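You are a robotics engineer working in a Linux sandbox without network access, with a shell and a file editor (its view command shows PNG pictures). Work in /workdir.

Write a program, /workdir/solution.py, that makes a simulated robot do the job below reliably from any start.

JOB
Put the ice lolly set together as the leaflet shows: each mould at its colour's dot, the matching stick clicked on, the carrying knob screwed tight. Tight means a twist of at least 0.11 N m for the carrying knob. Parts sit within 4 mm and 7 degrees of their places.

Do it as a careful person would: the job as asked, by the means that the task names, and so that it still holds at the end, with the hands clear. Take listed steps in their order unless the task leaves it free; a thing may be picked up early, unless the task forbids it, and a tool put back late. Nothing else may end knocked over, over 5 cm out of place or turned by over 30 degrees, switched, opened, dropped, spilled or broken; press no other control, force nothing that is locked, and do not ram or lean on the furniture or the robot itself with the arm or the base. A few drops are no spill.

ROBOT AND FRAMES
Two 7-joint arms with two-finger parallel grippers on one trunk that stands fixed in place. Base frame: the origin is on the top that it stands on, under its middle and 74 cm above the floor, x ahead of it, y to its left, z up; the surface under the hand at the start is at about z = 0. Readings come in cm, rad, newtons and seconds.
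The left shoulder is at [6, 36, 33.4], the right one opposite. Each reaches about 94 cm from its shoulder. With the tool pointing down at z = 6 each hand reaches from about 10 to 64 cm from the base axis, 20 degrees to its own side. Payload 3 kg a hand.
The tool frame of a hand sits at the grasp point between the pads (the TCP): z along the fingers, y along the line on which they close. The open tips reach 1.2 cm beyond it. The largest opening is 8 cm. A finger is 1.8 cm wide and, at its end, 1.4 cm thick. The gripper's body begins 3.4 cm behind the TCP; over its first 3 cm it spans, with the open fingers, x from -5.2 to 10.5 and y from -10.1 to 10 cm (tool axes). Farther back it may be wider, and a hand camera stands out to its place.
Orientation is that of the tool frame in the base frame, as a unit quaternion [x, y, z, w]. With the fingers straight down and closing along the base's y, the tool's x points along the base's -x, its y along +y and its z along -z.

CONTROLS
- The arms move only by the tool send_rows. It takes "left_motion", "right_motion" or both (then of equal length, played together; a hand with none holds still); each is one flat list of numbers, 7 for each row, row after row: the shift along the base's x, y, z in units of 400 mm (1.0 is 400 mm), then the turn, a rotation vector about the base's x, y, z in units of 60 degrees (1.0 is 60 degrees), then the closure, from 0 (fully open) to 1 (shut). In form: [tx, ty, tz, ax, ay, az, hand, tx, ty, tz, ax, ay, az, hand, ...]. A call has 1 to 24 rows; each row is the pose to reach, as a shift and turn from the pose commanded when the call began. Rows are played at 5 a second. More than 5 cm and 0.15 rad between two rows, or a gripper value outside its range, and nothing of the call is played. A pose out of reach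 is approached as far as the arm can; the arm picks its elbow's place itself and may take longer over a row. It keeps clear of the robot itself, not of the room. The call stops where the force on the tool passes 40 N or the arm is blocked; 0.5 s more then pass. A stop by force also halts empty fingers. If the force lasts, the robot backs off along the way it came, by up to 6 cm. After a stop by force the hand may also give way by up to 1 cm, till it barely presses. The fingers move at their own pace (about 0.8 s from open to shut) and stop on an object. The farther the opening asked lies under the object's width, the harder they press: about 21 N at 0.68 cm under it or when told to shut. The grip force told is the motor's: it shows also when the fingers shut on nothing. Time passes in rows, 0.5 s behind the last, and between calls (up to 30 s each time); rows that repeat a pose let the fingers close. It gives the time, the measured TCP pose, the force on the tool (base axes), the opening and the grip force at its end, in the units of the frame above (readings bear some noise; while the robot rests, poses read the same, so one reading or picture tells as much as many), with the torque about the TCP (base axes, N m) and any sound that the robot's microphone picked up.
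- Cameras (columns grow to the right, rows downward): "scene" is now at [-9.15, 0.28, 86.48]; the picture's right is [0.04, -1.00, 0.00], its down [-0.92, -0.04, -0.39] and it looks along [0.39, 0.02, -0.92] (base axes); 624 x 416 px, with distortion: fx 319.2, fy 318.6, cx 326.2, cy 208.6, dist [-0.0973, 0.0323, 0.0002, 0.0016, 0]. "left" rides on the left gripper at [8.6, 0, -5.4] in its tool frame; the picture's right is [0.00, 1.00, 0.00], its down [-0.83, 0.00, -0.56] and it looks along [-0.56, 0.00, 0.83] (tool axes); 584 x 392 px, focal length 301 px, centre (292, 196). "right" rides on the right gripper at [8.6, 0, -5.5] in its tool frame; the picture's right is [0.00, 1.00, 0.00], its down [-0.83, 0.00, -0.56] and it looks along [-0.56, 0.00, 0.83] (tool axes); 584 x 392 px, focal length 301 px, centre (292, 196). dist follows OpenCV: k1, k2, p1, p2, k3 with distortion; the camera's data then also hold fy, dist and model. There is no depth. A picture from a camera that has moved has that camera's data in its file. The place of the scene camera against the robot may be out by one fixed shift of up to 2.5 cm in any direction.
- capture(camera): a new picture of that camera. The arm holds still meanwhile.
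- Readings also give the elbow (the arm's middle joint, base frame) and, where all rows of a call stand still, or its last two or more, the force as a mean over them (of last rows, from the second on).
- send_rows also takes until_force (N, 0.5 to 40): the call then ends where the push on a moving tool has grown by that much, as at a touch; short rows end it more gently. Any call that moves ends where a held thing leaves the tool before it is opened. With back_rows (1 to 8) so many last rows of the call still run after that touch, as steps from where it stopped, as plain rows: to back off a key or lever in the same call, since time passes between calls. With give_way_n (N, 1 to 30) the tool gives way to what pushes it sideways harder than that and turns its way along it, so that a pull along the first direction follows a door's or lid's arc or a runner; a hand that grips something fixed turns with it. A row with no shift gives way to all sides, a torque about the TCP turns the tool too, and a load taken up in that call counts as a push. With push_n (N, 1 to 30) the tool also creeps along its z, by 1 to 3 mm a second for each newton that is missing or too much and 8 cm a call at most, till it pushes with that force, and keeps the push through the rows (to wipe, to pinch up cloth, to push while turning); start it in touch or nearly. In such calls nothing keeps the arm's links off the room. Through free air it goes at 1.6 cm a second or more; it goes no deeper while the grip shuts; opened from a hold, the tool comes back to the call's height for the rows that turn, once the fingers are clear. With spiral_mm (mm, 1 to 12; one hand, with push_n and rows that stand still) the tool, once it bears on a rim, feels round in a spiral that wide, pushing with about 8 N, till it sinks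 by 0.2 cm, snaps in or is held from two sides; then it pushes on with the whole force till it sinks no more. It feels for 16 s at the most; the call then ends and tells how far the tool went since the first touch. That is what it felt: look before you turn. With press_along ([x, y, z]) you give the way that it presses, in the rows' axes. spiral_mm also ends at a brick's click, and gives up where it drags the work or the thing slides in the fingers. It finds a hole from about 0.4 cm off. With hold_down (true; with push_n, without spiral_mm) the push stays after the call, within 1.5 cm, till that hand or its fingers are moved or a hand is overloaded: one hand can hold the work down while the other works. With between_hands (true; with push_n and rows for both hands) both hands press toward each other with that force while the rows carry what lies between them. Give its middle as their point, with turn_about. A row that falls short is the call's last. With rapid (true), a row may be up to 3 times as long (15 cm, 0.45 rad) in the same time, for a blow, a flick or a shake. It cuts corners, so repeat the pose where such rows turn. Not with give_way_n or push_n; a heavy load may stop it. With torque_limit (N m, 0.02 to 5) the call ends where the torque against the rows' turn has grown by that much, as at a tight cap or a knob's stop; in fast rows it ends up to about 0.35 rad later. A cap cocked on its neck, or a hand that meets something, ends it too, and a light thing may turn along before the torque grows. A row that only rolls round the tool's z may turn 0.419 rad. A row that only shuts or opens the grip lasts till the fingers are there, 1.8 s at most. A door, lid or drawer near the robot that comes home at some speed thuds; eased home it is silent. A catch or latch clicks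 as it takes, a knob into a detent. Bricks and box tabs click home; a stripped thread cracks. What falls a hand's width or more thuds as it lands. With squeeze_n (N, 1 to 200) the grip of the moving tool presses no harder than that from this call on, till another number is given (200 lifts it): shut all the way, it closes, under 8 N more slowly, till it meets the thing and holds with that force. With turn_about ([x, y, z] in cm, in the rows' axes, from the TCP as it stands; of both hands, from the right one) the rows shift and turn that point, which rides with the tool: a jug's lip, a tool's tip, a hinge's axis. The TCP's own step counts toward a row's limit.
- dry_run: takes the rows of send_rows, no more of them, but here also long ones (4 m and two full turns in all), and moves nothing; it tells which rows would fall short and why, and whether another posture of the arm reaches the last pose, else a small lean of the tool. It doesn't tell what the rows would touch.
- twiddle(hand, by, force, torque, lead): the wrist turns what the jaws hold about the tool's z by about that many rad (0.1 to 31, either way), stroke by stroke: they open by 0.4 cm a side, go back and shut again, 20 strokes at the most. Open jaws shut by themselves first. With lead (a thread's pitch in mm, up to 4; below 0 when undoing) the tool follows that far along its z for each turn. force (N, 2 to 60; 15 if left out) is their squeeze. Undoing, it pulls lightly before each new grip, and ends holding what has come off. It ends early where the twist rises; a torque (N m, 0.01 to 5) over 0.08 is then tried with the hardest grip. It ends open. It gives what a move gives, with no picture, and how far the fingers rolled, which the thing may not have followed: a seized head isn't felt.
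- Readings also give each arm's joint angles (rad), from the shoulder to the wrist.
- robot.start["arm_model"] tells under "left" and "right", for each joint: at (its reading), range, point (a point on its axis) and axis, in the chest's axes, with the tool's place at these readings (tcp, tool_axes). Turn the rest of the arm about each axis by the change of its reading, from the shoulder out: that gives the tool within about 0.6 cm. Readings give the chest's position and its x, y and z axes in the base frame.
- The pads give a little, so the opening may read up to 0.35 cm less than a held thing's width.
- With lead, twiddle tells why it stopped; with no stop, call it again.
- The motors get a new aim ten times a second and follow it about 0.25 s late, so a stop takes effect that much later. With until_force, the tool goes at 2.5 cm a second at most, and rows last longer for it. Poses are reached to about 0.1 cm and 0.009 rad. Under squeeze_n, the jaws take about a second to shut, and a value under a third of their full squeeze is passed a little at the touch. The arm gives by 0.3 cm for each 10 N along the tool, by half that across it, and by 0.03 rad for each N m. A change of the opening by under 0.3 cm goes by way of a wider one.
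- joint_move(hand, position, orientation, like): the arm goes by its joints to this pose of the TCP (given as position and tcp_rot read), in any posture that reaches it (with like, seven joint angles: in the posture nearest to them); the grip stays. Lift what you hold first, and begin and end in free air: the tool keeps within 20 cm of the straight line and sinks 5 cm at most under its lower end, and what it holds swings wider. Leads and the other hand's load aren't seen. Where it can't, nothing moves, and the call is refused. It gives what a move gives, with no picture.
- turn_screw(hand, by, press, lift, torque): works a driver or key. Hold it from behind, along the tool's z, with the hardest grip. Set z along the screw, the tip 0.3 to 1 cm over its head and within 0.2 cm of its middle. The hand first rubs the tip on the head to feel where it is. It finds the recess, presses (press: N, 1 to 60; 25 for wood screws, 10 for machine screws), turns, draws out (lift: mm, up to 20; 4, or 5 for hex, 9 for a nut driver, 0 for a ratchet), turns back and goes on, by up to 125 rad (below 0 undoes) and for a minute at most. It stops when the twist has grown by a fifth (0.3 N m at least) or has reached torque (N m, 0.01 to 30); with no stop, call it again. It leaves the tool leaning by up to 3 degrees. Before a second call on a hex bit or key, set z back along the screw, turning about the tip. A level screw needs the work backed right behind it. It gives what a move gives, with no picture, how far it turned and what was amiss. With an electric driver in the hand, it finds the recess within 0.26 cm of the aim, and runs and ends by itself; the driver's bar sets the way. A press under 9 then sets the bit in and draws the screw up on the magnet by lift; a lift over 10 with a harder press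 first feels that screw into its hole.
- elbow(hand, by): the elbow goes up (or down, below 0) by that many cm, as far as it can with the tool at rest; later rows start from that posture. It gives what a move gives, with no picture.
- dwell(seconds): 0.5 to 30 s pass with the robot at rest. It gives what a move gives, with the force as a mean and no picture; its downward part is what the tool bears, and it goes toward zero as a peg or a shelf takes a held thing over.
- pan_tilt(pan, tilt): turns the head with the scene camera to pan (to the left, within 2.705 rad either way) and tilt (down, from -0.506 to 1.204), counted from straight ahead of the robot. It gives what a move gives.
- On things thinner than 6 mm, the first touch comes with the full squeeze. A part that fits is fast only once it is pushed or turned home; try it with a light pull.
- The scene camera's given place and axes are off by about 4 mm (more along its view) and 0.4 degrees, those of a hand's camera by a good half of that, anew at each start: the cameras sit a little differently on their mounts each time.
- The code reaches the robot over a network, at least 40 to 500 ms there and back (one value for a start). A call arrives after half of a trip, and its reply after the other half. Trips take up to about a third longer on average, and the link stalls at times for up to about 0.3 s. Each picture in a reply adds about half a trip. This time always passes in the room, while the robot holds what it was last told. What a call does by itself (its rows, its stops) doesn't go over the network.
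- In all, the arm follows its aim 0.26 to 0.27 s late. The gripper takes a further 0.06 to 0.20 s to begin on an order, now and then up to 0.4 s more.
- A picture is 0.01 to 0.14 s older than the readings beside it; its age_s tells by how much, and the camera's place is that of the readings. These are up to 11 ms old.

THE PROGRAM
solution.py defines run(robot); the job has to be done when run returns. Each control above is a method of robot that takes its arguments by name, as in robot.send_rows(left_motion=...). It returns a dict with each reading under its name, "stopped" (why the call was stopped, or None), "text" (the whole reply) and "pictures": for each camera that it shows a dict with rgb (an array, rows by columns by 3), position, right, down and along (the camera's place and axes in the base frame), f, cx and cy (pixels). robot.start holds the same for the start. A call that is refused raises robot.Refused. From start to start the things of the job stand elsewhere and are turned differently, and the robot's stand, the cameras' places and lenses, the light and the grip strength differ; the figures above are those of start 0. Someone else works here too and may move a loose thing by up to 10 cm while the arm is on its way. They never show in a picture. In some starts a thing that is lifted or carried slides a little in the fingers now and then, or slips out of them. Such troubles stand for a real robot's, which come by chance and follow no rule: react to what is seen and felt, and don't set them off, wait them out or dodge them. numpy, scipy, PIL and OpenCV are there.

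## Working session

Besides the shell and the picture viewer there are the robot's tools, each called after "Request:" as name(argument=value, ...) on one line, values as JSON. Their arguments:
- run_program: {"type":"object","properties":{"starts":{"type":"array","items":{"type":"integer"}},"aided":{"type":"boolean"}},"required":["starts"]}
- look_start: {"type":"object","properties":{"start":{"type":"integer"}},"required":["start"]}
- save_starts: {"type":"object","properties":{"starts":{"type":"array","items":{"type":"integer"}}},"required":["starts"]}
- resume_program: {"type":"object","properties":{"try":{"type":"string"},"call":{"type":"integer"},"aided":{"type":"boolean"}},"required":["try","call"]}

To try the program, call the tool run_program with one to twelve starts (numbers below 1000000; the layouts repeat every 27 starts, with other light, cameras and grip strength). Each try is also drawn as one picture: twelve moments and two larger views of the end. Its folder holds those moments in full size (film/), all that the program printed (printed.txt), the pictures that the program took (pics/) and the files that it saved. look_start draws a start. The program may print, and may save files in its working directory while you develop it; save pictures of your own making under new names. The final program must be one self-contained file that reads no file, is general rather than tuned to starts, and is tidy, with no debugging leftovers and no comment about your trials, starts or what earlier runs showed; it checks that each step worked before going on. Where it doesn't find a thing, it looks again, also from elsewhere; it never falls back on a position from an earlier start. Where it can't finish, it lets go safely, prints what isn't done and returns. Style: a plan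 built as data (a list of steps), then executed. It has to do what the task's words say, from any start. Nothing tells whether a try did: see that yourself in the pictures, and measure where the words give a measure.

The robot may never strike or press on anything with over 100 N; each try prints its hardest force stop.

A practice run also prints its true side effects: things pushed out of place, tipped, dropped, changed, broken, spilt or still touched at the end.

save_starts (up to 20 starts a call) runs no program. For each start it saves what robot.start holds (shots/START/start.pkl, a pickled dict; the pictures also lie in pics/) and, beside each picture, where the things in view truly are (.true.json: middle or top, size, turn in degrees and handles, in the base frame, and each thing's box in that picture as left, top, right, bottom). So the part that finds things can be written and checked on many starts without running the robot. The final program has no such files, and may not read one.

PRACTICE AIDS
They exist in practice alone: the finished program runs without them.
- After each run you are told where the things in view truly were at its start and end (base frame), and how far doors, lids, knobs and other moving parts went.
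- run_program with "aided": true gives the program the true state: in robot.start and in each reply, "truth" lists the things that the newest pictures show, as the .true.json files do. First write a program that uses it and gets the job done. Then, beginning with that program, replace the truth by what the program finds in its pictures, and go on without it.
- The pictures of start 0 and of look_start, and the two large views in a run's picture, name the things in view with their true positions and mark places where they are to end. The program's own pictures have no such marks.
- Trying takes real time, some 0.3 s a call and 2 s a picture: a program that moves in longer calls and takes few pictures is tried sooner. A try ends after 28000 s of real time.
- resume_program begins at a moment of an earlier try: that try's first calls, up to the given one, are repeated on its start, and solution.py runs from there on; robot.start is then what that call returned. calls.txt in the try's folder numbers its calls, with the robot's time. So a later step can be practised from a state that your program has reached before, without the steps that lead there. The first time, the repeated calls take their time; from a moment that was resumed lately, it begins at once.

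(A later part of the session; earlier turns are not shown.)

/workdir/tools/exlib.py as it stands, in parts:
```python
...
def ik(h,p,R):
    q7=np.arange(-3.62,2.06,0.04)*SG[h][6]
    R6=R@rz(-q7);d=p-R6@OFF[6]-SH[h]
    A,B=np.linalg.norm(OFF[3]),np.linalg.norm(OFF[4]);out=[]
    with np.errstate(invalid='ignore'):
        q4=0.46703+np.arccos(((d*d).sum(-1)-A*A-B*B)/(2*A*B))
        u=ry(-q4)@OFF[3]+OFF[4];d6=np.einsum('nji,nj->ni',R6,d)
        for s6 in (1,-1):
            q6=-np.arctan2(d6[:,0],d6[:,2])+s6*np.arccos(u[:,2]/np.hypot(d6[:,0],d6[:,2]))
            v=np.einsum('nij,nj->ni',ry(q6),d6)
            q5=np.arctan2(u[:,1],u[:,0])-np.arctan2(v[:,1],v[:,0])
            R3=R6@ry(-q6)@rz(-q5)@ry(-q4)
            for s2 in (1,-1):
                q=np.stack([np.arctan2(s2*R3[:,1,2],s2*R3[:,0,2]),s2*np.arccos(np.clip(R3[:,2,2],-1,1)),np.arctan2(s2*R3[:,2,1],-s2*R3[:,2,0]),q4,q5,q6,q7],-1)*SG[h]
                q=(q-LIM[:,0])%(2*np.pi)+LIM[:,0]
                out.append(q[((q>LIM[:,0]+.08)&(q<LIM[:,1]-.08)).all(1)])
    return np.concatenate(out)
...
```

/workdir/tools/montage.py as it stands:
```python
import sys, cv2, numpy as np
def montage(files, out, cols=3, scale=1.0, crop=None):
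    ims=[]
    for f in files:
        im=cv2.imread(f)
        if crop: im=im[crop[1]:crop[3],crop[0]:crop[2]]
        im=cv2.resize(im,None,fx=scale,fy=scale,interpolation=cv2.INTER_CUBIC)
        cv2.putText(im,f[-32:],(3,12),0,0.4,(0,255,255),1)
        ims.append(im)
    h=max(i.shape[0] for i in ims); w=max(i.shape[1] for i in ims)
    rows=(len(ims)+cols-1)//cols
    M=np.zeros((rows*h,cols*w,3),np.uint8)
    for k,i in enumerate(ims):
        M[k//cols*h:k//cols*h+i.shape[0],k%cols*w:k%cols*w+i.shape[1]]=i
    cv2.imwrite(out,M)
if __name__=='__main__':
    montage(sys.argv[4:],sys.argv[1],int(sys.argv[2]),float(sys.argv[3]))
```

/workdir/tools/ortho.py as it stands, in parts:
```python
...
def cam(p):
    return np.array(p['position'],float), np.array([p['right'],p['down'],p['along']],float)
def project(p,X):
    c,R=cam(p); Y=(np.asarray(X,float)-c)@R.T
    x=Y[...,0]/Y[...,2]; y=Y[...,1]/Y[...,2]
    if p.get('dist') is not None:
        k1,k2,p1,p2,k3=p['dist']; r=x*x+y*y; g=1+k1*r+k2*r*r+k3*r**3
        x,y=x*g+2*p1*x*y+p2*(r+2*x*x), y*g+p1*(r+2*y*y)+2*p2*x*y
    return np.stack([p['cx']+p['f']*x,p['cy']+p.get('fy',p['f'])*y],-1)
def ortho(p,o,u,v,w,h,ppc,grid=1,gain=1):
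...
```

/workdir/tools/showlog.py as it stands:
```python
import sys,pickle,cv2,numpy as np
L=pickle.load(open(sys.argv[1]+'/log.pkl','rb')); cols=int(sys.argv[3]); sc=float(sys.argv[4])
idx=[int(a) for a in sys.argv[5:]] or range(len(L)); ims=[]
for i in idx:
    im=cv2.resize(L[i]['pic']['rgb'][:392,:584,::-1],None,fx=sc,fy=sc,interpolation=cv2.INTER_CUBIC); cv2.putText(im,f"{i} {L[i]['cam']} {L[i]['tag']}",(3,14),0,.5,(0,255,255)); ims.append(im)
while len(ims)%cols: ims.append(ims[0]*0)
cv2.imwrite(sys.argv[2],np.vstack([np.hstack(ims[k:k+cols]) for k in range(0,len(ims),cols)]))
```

View /workdir/view/a.png

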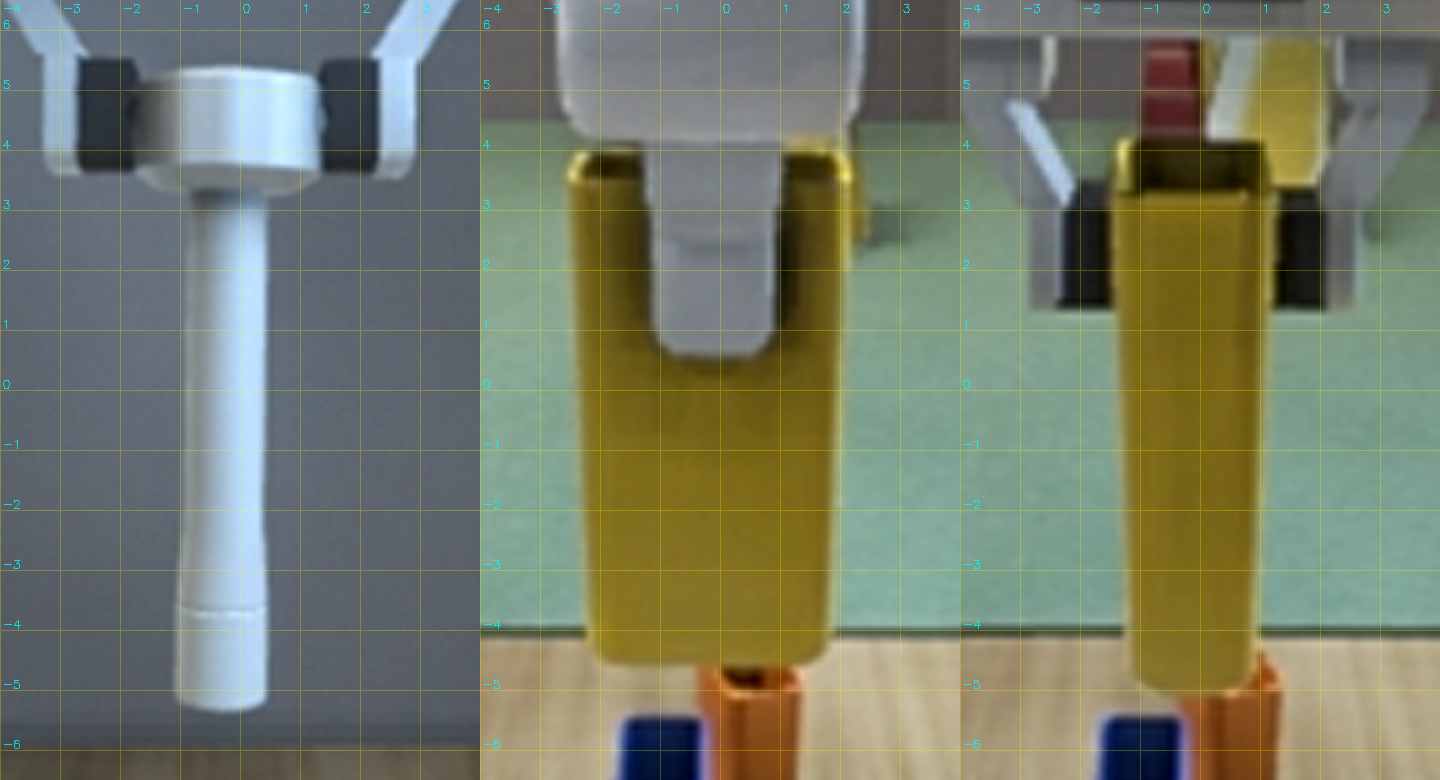

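View /workdir/view/b.png

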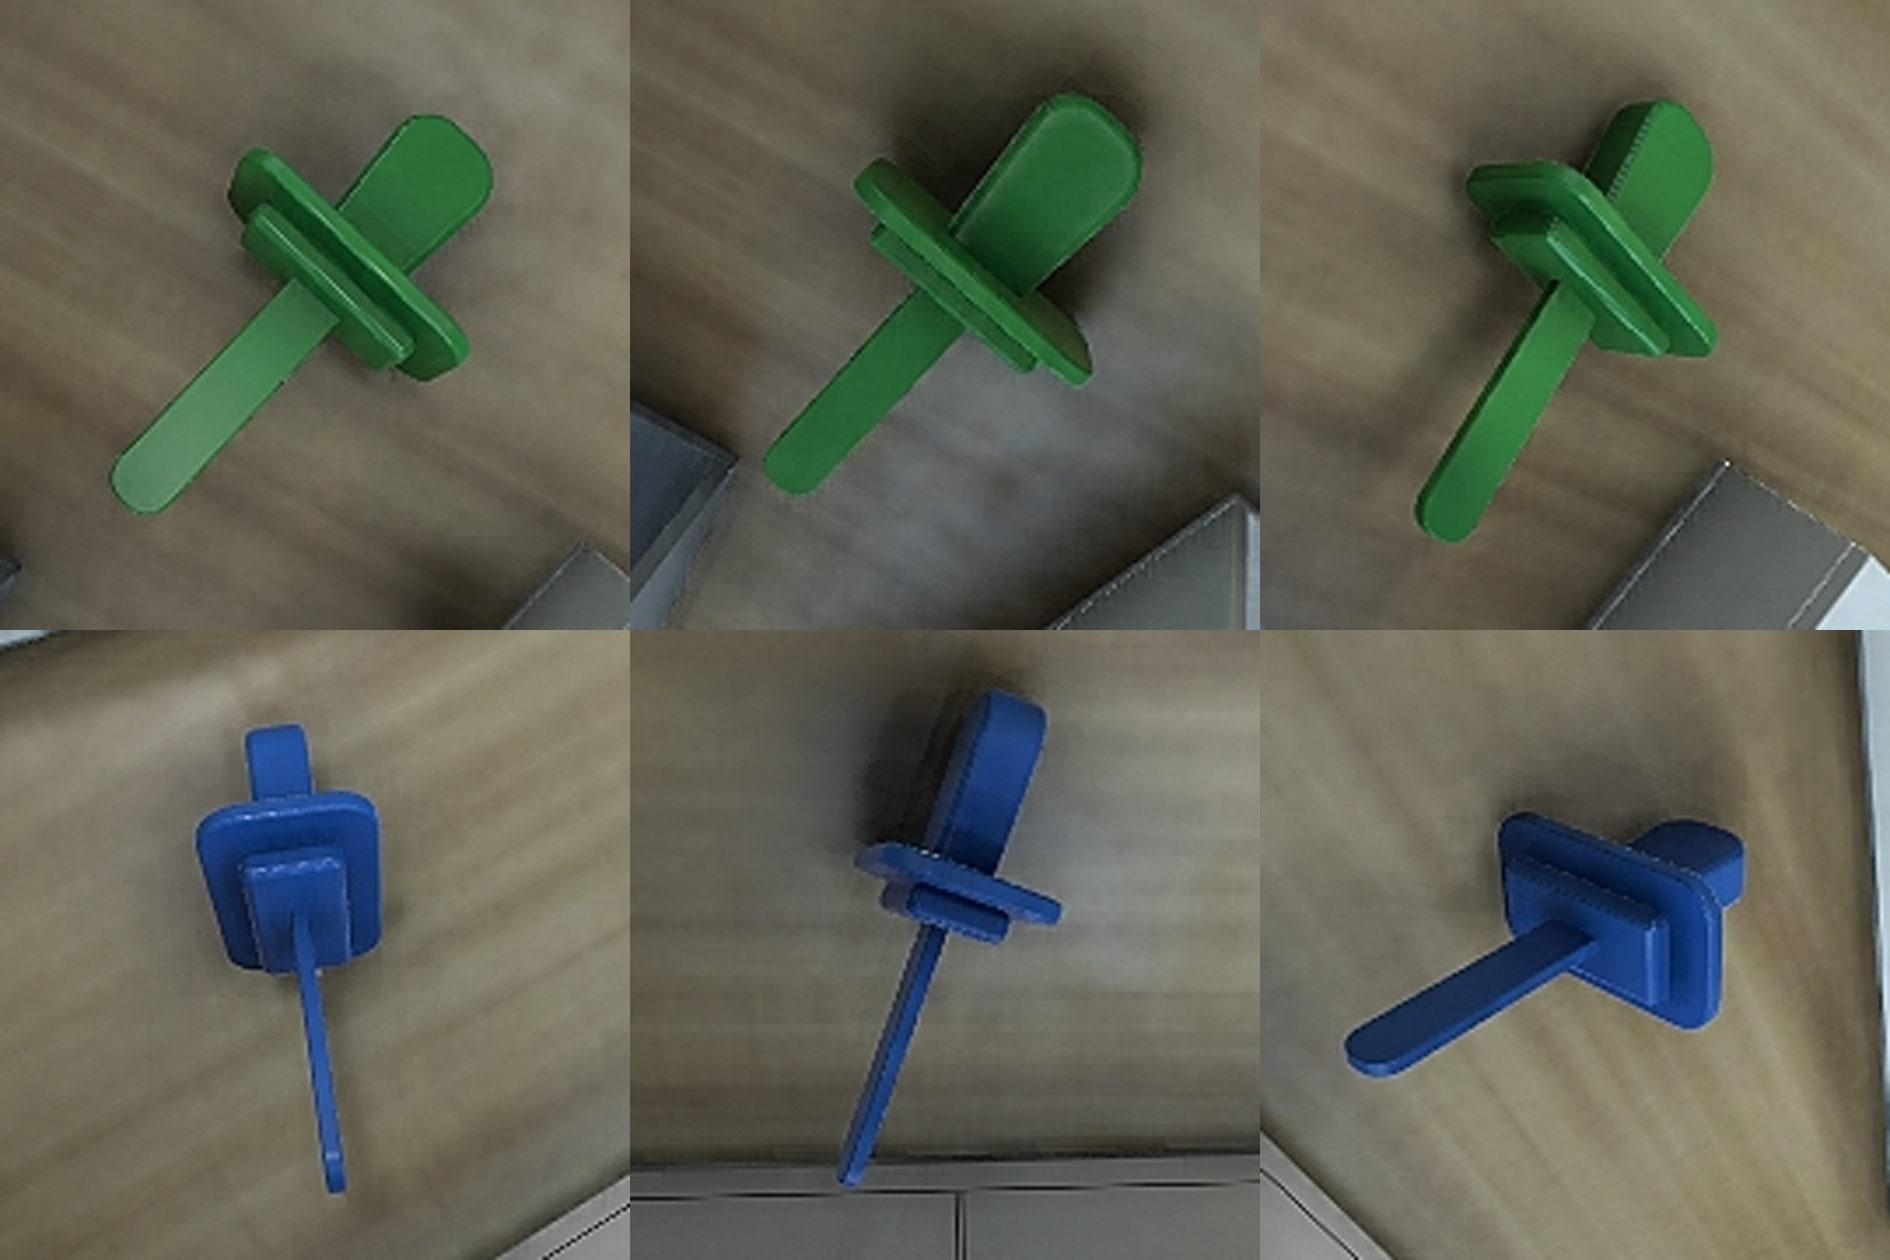

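```bash
cd /workdir; mkdir -p src
cat > src/10_geometry.py <<'E'
# ----------------------------------------------------------------------------
# Poses and solids.  Lengths are in cm; a pose is a 4 x 4 matrix, and most
# functions take whole stacks of them.
# ----------------------------------------------------------------------------

EX, EY, EZ = np.eye(3)


def unit(v):
    v = np.asarray(v, float)
    return v / np.maximum(np.linalg.norm(v, axis=-1, keepdims=True), 1e-9)


def length(v):
    return np.linalg.norm(v, axis=-1)


def pose(rotation=np.eye(3), position=(0, 0, 0)):
    shape = np.broadcast_shapes(np.shape(rotation)[:-2], np.shape(position)[:-1])
    T = np.zeros(shape + (4, 4))
    T[..., :3, :3], T[..., :3, 3], T[..., 3, 3] = rotation, position, 1
    return T


def shift(*position):
    return pose(position=position if len(position) == 3 else position[0])


def turn(axis, angle):
    """The turn about coordinate axis 0, 1 or 2."""
    i, j = (axis + 1) % 3, (axis + 2) % 3
    T = np.zeros(np.shape(angle) + (4, 4))
    T[..., axis, axis] = T[..., 3, 3] = 1
    T[..., i, i] = T[..., j, j] = np.cos(angle)
    T[..., j, i] = np.sin(angle)
    T[..., i, j] = -T[..., j, i]
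    return T


def flat_pose(x, y, yaw, z=0.0):
    return shift(np.stack(np.broadcast_arrays(x, y, z), -1)) @ turn(2, yaw)


def inverse(T):
    back = np.swapaxes(T[..., :3, :3], -1, -2)
    return pose(back, -(back @ T[..., :3, 3:])[..., 0])


def apply(T, points):
    """Points (n, 3) moved by poses (..., 4, 4) give (..., n, 3)."""
    return np.asarray(points, float) @ np.swapaxes(T[..., :3, :3], -1, -2) + T[..., None, :3, 3]


def rotation_of(vector):
    vector = np.asarray(vector, float)
    return Rotation.from_rotvec(vector.reshape(-1, 3)).as_matrix().reshape(vector.shape + (3,))


def difference(A, B):
    """Shift and rotation vector, in the outer frame, that lead from A to B."""
    R = B[..., :3, :3] @ np.swapaxes(A[..., :3, :3], -1, -2)
    spin = Rotation.from_matrix(R.reshape(-1, 3, 3)).as_rotvec().reshape(R.shape[:-1])
    return np.concatenate([B[..., :3, 3] - A[..., :3, 3], spin], -1)


def nudged(T, step):
    """The opposite of difference: T shifted and turned about its own origin."""
    step = np.asarray(step, float)
    return pose(rotation_of(step[..., 3:]) @ T[..., :3, :3], T[..., :3, 3] + step[..., :3])


def apart(A, B):
    """Distance and angle between two poses."""
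    step = difference(A, B)
    return length(step[..., :3]), length(step[..., 3:])


def frame_along(z, x_hint):
    z = unit(z)
    y = unit(np.cross(z, np.asarray(x_hint) + [1e-4, 2e-4, 3e-4]))
    return pose(np.stack([np.cross(y, z), y, z], -1))


def sphere_points(count):
    k = np.arange(count) + 0.5
    z, angle = 1 - 2 * k / count, k * np.pi * (3 - 5 ** 0.5)
    return np.stack([np.sqrt(1 - z * z) * np.cos(angle), np.sqrt(1 - z * z) * np.sin(angle), z], -1)


CORNERS = np.array(list(itertools.product((-1, 1), repeat=3)), float)


class Boxes:
    """A set of boxes: poses (..., n, 4, 4) and half sizes (n, 3)."""

    def __init__(self, T=np.zeros((0, 4, 4)), half=np.zeros((0, 3))):
        self.T, self.half = T, half

    @staticmethod
    def spanning(*spans):
        """From (x0, x1, y0, y1, z0, z1) for each box."""
        spans = np.array(spans, float).reshape(-1, 3, 2)
        return Boxes(shift(spans.mean(-1)), np.abs(spans[..., 1] - spans[..., 0]) / 2)

    def __len__(self):
        return len(self.half)

    def __add__(self, other):
        return Boxes(np.concatenate([self.T, other.T]), np.concatenate([self.half, other.half]))

    def __getitem__(self, which):
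        return Boxes(self.T[which], self.half[which])

    def at(self, T):
        return Boxes(T[..., None, :, :] @ self.T, self.half)

    def grown(self, by):
        return Boxes(self.T, self.half + by)

    def corners(self):
        return apply(self.T, CORNERS * self.half[:, None])

    def local(self, points):
        """Points (..., 3) in the frame of every box: (..., n, 3)."""
        back = inverse(self.T)
        flat = points.reshape(-1, 3) @ back[:, :3, :3].reshape(-1, 3).T + back[:, :3, 3].ravel()
        return flat.reshape(points.shape[:-1] + (len(self), 3))

    def distances(self, points):
        """Signed distance of points (..., 3) to every box: (..., n)."""
        d = np.abs(self.local(points)) - self.half
        deepest = np.maximum(np.maximum(d[..., 0], d[..., 1]), d[..., 2])
        np.maximum(d, 0, out=d)
        return np.sqrt(np.einsum("...i,...i", d, d)) + np.minimum(deepest, 0)

    def near(self, point, reach):
        return self[self.distances(np.asarray(point, float)) < reach]

    def hides(self, eye, points):
        """Whether a box lies on the line of sight to each point."""
        start = self.local(eye)
        ray = self.local(points) - start + 1e-9
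        a, b = (-self.half - start) / ray, (self.half - start) / ray
        enter, leave = np.minimum(a, b).max(-1), np.maximum(a, b).min(-1)
        return ((enter < leave) & (enter < 1) & (leave > 0)).any(-1)

    def gap(self, moving, enough=3.0):
        """Lower bound of the distance to each of a stack of box sets; below 0 they overlap."""
        if not len(self) or not len(moving):
            return np.full(moving.T.shape[:-3], 99.0)
        gaps = self.distances(moving.T[..., :3, 3]) - length(moving.half)[:, None]
        close = np.nonzero(gaps < enough)
        M = inverse(self.T)[close[-1]] @ moving.T[close[:-1]]
        a, b = self.half[close[-1]], moving.half[close[-2]]
        R, t = M[:, :3, :3], M[:, :3, 3]
        size = np.abs(R)
        best = np.maximum(np.abs(t) - a - np.einsum("nij,nj->ni", size, b),
                          np.abs(np.einsum("nij,ni->nj", R, t)) - b - np.einsum("nij,ni->nj", size, a))
        one, two = [1, 2, 0], [2, 0, 1]
        across = (np.abs(t[:, two, None] * R[:, one] - t[:, one, None] * R[:, two])
                  - a[:, one, None] * size[:, two] - a[:, two, None] * size[:, one]
                  - b[:, None, one] * size[:, :, two] - b[:, None, two] * size[:, :, one])
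        sine = np.sqrt(np.maximum(1 - R * R, 1e-9))
        across = np.where(sine > 0.05, across / sine, -99)
        gaps[close] = np.maximum(np.maximum(best.max(-1), across.max((-1, -2))), gaps[close])
        return gaps.min((-1, -2))


def joined(sets):
    return sum(sets, Boxes())
E
cat > src/20_arm.py <<'E'
# ----------------------------------------------------------------------------
# The arms: kinematics and shape.
# ----------------------------------------------------------------------------

HANDS = ("left", "right")
OTHER = {"left": "right", "right": "left"}
WIDEST = 8.0
FINGER_TIP = 1.2

# From each joint to the next, with the arm stretched upward; the last ends at the TCP.
LINKS = np.array([[0, 0, 0], [0, 0, 0], [0, 0, 0], [8.25, 0, 31.6], [-8.25, 0, 38.4],
                  [0, 0, 0], [-8.8, 0, 20.7]])

# Balls that fill the right arm (link, x, y, z, radius); the left is its mirror image.
ARM_BALLS = np.array([
    [0, 0, 0, -29, 6.8], [0, 0, 0, -23, 6.4], [0, 0, 0, -17, 6.0], [0, 0, -1.5, -11, 6.0],
    [0, 0, -5, -5.5, 5.8], [0, 0, -7.3, 0, 5.9], [0, 0, 0, 0, 6.0], [0, 0, 7.3, 0, 5.9],
    [1, 0, 5, 5.5, 5.8], [1, 0, 1.5, 11, 6.0], [1, 0, 0, 17, 6.0],
    [2, 0, 0, 22, 5.9], [2, 3, -2.5, 26.5, 5.7],
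    [3, 0, -5.8, 0, 5.6], [3, 0, 0, 0, 5.6], [3, 0, 5.8, 0, 5.6], [3, -5, 2.5, 5, 5.6],
    [3, -8.25, 0, 10, 5.8], [4, 0, 0, -23, 5.6],
    [4, 0, 4.5, -18.5, 4.6], [4, 0, 7.5, -14, 3.8], [4, 0, 8.5, -10, 3.9], [4, 0, 8.8, -5.5, 4.2],
    [4, 0, 8.2, 0, 5.1], [4, 0, 3, 0, 5.0], [5, 0, 0, 0, 4.8], [5, -4.5, 0, 0, 4.7],
    [5, -8.8, 0, -4, 4.5], [5, -8.8, 0, 0, 4.6], [5, -8.8, 0, 4, 4.6]])
BALL_LINK = ARM_BALLS[:, 0].astype(int)
BALL_RADIUS = ARM_BALLS[:, 4]
ROOT_BALLS, MOVING_BALLS, FAR_BALLS = slice(0, 11), slice(4, None), slice(19, None)

GRIPPER_BODY = Boxes.spanning(
    (-2.05, 2.05, -10.2, 10.2, -11.6, -3.4), (-5.2, -2, -1.6, 1.6, -7.9, -4.1),
    (7.4, 11.2, -1.4, 1.4, -8.2, -4.5), (2, 8, -0.7, 0.7, -9.9, -6.8),
    (-3.2, 3.2, -2.6, 2.6, -11, -9.2), (-4.4, 4.4, -2.4, 2.4, -16, -10.8),
    (-3.5, 3.5, -3.8, 3.8, -16, -10.8), (-2.2, 2.2, -9.2, 9.2, -15, -11.2))


def fingers(opening):
    spans = []
    for side in (-1, 1):
        at = side * opening / 2
        spans += [(-0.9, 0.9, at, at + side * 1.45, -0.9, FINGER_TIP),
                  (-1.0, 1.0, at + side * 0.8, at + side * 2.1, -2.0, -0.9),
                  (-1.05, 1.05, at + side * 0.8, at + side * 2.7, -3.4, -2.0)]
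    return Boxes.spanning(*spans)


def gripper(opening):
    return GRIPPER_BODY + fingers(opening)


class Arm:
    """Geometry of one arm.  Joint values are as the robot reads them."""

    def __init__(self, model, chest):
        self.shoulder = np.array(model["point"][0]) + chest
        self.mirror = np.sign(model["axis"][0][2])
        self.signs = np.where(np.arange(7) % 2, 1, self.mirror)
        self.low, self.high = np.array(model["range"]).T
        self.ball_places = ARM_BALLS[:, 1:4] * [1, self.mirror, 1]
        self.foot = Boxes.spanning((-15.5, 3, -9.8, 9.8, 0, 2), (-15.5, 0, -7.5, 7.5, 0, 12),
                                   (0, 7.3, -5.5, 5.5, 0, 3)).at(shift(self.shoulder * [1, 1, 0]))

    def frames(self, q):
        angles = np.asarray(q) * self.signs
        T, frames = shift(self.shoulder), []
        for i in range(7):
            step = turn(1 if i % 2 else 2, angles[..., i])
            step[..., :3, 3] = LINKS[i]
            T = T @ step
            frames.append(T)
        return np.stack(frames, -3)

    def tool(self, q):
        return self.frames(q)[..., 6, :, :]

    def balls(self, frames):
        F = frames[..., BALL_LINK, :3, :]
        return np.einsum("...ij,...j->...i", F[..., :3], self.ball_places) + F[..., 3]

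    def slack(self, q):
        """How far the joints are from their ends, and the elbow from folding or stretching."""
        ends = np.minimum(q - self.low, self.high - q).min(-1)
        folded = self.high[3] - q[..., 3] - 0.1 * np.sin(q[..., 4]) ** 2
        return np.minimum(ends, np.minimum(folded, q[..., 3] - 0.62))

    def postures(self, tools, margin=0.1):
        """Joint values that reach each pose, one for every few degrees of the last joint.

        Returns the postures and the number of the pose that each belongs to.
        """
        rolls = np.arange(self.low[6] + margin, self.high[6] - margin, 0.11) * self.mirror
        index, q7 = (a.ravel() for a in np.meshgrid(np.arange(len(tools)), rolls, indexing="ij"))
        R6 = tools[index, :3, :3] @ turn(2, -q7)[:, :3, :3]
        wrist = tools[index, :3, 3] - R6 @ LINKS[6] - self.shoulder
        upper, fore = length(LINKS[3]), length(LINKS[4])
        cosine = (length(wrist) ** 2 - upper ** 2 - fore ** 2) / (2 * upper * fore)
        q4 = np.arccos(np.clip(cosine, -1, 1)) + np.arccos(LINKS[3] @ LINKS[4] / (upper * fore))
        in_forearm = turn(1, -q4)[:, :3, :3] @ LINKS[3] + LINKS[4]
        in_hand = np.einsum("nji,nj->ni", R6, wrist)
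        ratio = in_forearm[:, 2] / np.hypot(in_hand[:, 0], in_hand[:, 2])
        keep = (cosine < 1) & (q4 < self.high[3]) & (np.abs(ratio) < 1)
        index, q7, q4, R6, in_forearm, in_hand, ratio = (
            a[keep] for a in (index, q7, q4, R6, in_forearm, in_hand, ratio))
        found = []
        for bend in (1, -1):
            q6 = bend * np.arccos(ratio) - np.arctan2(in_hand[:, 0], in_hand[:, 2])
            ahead = np.cos(q6) * in_hand[:, 0] + np.sin(q6) * in_hand[:, 2]
            q5 = np.arctan2(0, in_forearm[:, 0]) - np.arctan2(in_hand[:, 1], ahead)
            R3 = R6 @ (turn(1, -q6) @ turn(2, -q5) @ turn(1, -q4))[:, :3, :3]
            for s in (1, -1):
                found.append(np.stack([np.arctan2(s * R3[:, 1, 2], s * R3[:, 0, 2]),
                                       s * np.arccos(np.clip(R3[:, 2, 2], -1, 1)),
                                       np.arctan2(s * R3[:, 2, 1], -s * R3[:, 2, 0]),
                                       q4, q5, q6, q7], -1))
        q = (np.concatenate(found) * self.signs - self.low) % (2 * np.pi) + self.low
        keep = (self.slack(q) > margin) & (np.abs(q[:, [0, 2]]).max(-1) < 2.2)
        return q[keep], np.tile(index, 4)[keep]

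    def follow(self, q, goal, rounds=5):
        """The postures nearest to q that reach the goals, and whether they do."""
        q = np.array(q, float)
        weight = np.array([1, 1, 1, 30, 30, 30.0])
        for _ in range(rounds):
            F = self.frames(q)
            axes = np.where((np.arange(7) % 2)[:, None], F[..., :3, 1], F[..., :3, 2]) * self.signs[:, None]
            J = np.concatenate([np.cross(axes, F[..., 6:, :3, 3] - F[..., :3, 3]), axes], -1) * weight
            error = difference(F[..., 6, :, :], goal) * weight
            step = (J @ np.linalg.solve(np.swapaxes(J, -1, -2) @ J + 0.5 * np.eye(6), error[..., None]))[..., 0]
            q += step * np.minimum(1, 0.5 / (np.abs(step).max(-1, keepdims=True) + 1e-9))
        distance, angle = apart(self.tool(q), goal)
        return q, (distance < 0.1) & (angle < 0.01)

    def awkwardness(self, q):
        """Low for an upright elbow, a plain wrist and joints far from their ends."""
        return (0.25 * q[..., 2] ** 2 + 0.06 * q[..., 4] ** 2
                + 6 * np.maximum(0.25 - self.slack(q), 0) + 0.5 * np.maximum(0.2 - np.abs(q[..., 5]), 0))
E
cat > src/00_head.py <<'E'
"""Puts the ice lolly set together: six moulds, six sticks and the carrying knob."""

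import itertools

import cv2
import numpy as np
from scipy import ndimage
from scipy.optimize import least_squares
from scipy.spatial.transform import Rotation
E
cat > build.py <<'E'
import glob,sys
def build(out='solution.py',extra=(),upto='99'):
    parts=[open(f).read().strip('\n') for f in sorted(glob.glob('/workdir/src/*.py')) if f.split('/')[-1][:2]<=upto]+[open(f).read().strip('\n') for f in extra]
    open('/workdir/'+out,'w').write('\n\n\n'.join(parts)+'\n')
if __name__=='__main__':
    build('core.py'); build('solution.py',sys.argv[1:])
E
python3 build.py; cat > tools/overlay_arm.py <<'E'
import sys; sys.path[:0]=['/workdir','/workdir/tools']
from core import *
from ortho import project, cam
import pickle,time
d=pickle.load(open('shots/0/start.pkl','rb'))
arms={h:Arm(d['arm_model'][h],np.array(d['chest position'])) for h in HANDS}
def draw(p,st,sc=1.6,skip=None):
    im=cv2.resize(p['rgb'][...,::-1],None,fx=sc,fy=sc,interpolation=cv2.INTER_CUBIC)
    c,R=cam(p)
    for h in HANDS:
        F=arms[h].frames(st[h+'_joint angles']); B=arms[h].balls(F)
        for b,r in zip(B,BALL_RADIUS):
            if (b-c)@R[2]<12 or length((b-c)@R[:2].T)>1.2*((b-c)@R[2]): continue
            f=frame_along(b-c,EX); a=np.linspace(0,6.29,24); ring=b+r*(np.cos(a)[:,None]*f[:3,0]+np.sin(a)[:,None]*f[:3,1])
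            cv2.polylines(im,[(project(p,ring)*sc).astype(np.int32)],1,(0,0,255),1)
        for box in (gripper(st[h+'_opening']).at(F[6])+arms[h].foot).corners():
            if ((box-c)@R[2]).min()<3: continue
            cv2.polylines(im,[cv2.convexHull((project(p,box)*sc).astype(np.int32))],1,(0,255,0),1)
    return im[:620,:930]
L=pickle.load(open('runs/005_start13/log.pkl','rb')); L2=pickle.load(open('runs/006_start3/log.pkl','rb'));L3=pickle.load(open('runs/004_start0/log.pkl','rb'))
ims=[draw(L[3]['pic'],L[3]['state']),draw(L[5]['pic'],L[5]['state']),draw(L2[2]['pic'],L2[2]['state']),draw(L3[7]['pic'],L3[7]['state'])]
cv2.imwrite('view/a.png',np.vstack([np.hstack(ims[:2]),np.hstack(ims[2:])]))
A=arms['left']; q=np.array(d['left_joint angles']); T=A.tool(q); print(T.round(2))
t=time.time(); Q,i=A.postures(np.array([T]*100)); print(len(Q),time.time()-t,np.abs(A.tool(Q)-T).max())
t=time.time(); q2,ok=A.follow(Q[:200],shift(3,4,-8)@T); print(ok.mean(),time.time()-t)
E
python3 tools/overlay_arm.py
```

```text
[[-1.   -0.   -0.   45.76]
 [-0.    1.    0.   29.39]
 [ 0.    0.   -1.   31.48]
 [ 0.    0.    0.    1.  ]]
2400 0.023845672607421875 3.907985046680551e-14
1.0 0.014713287353515625
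```

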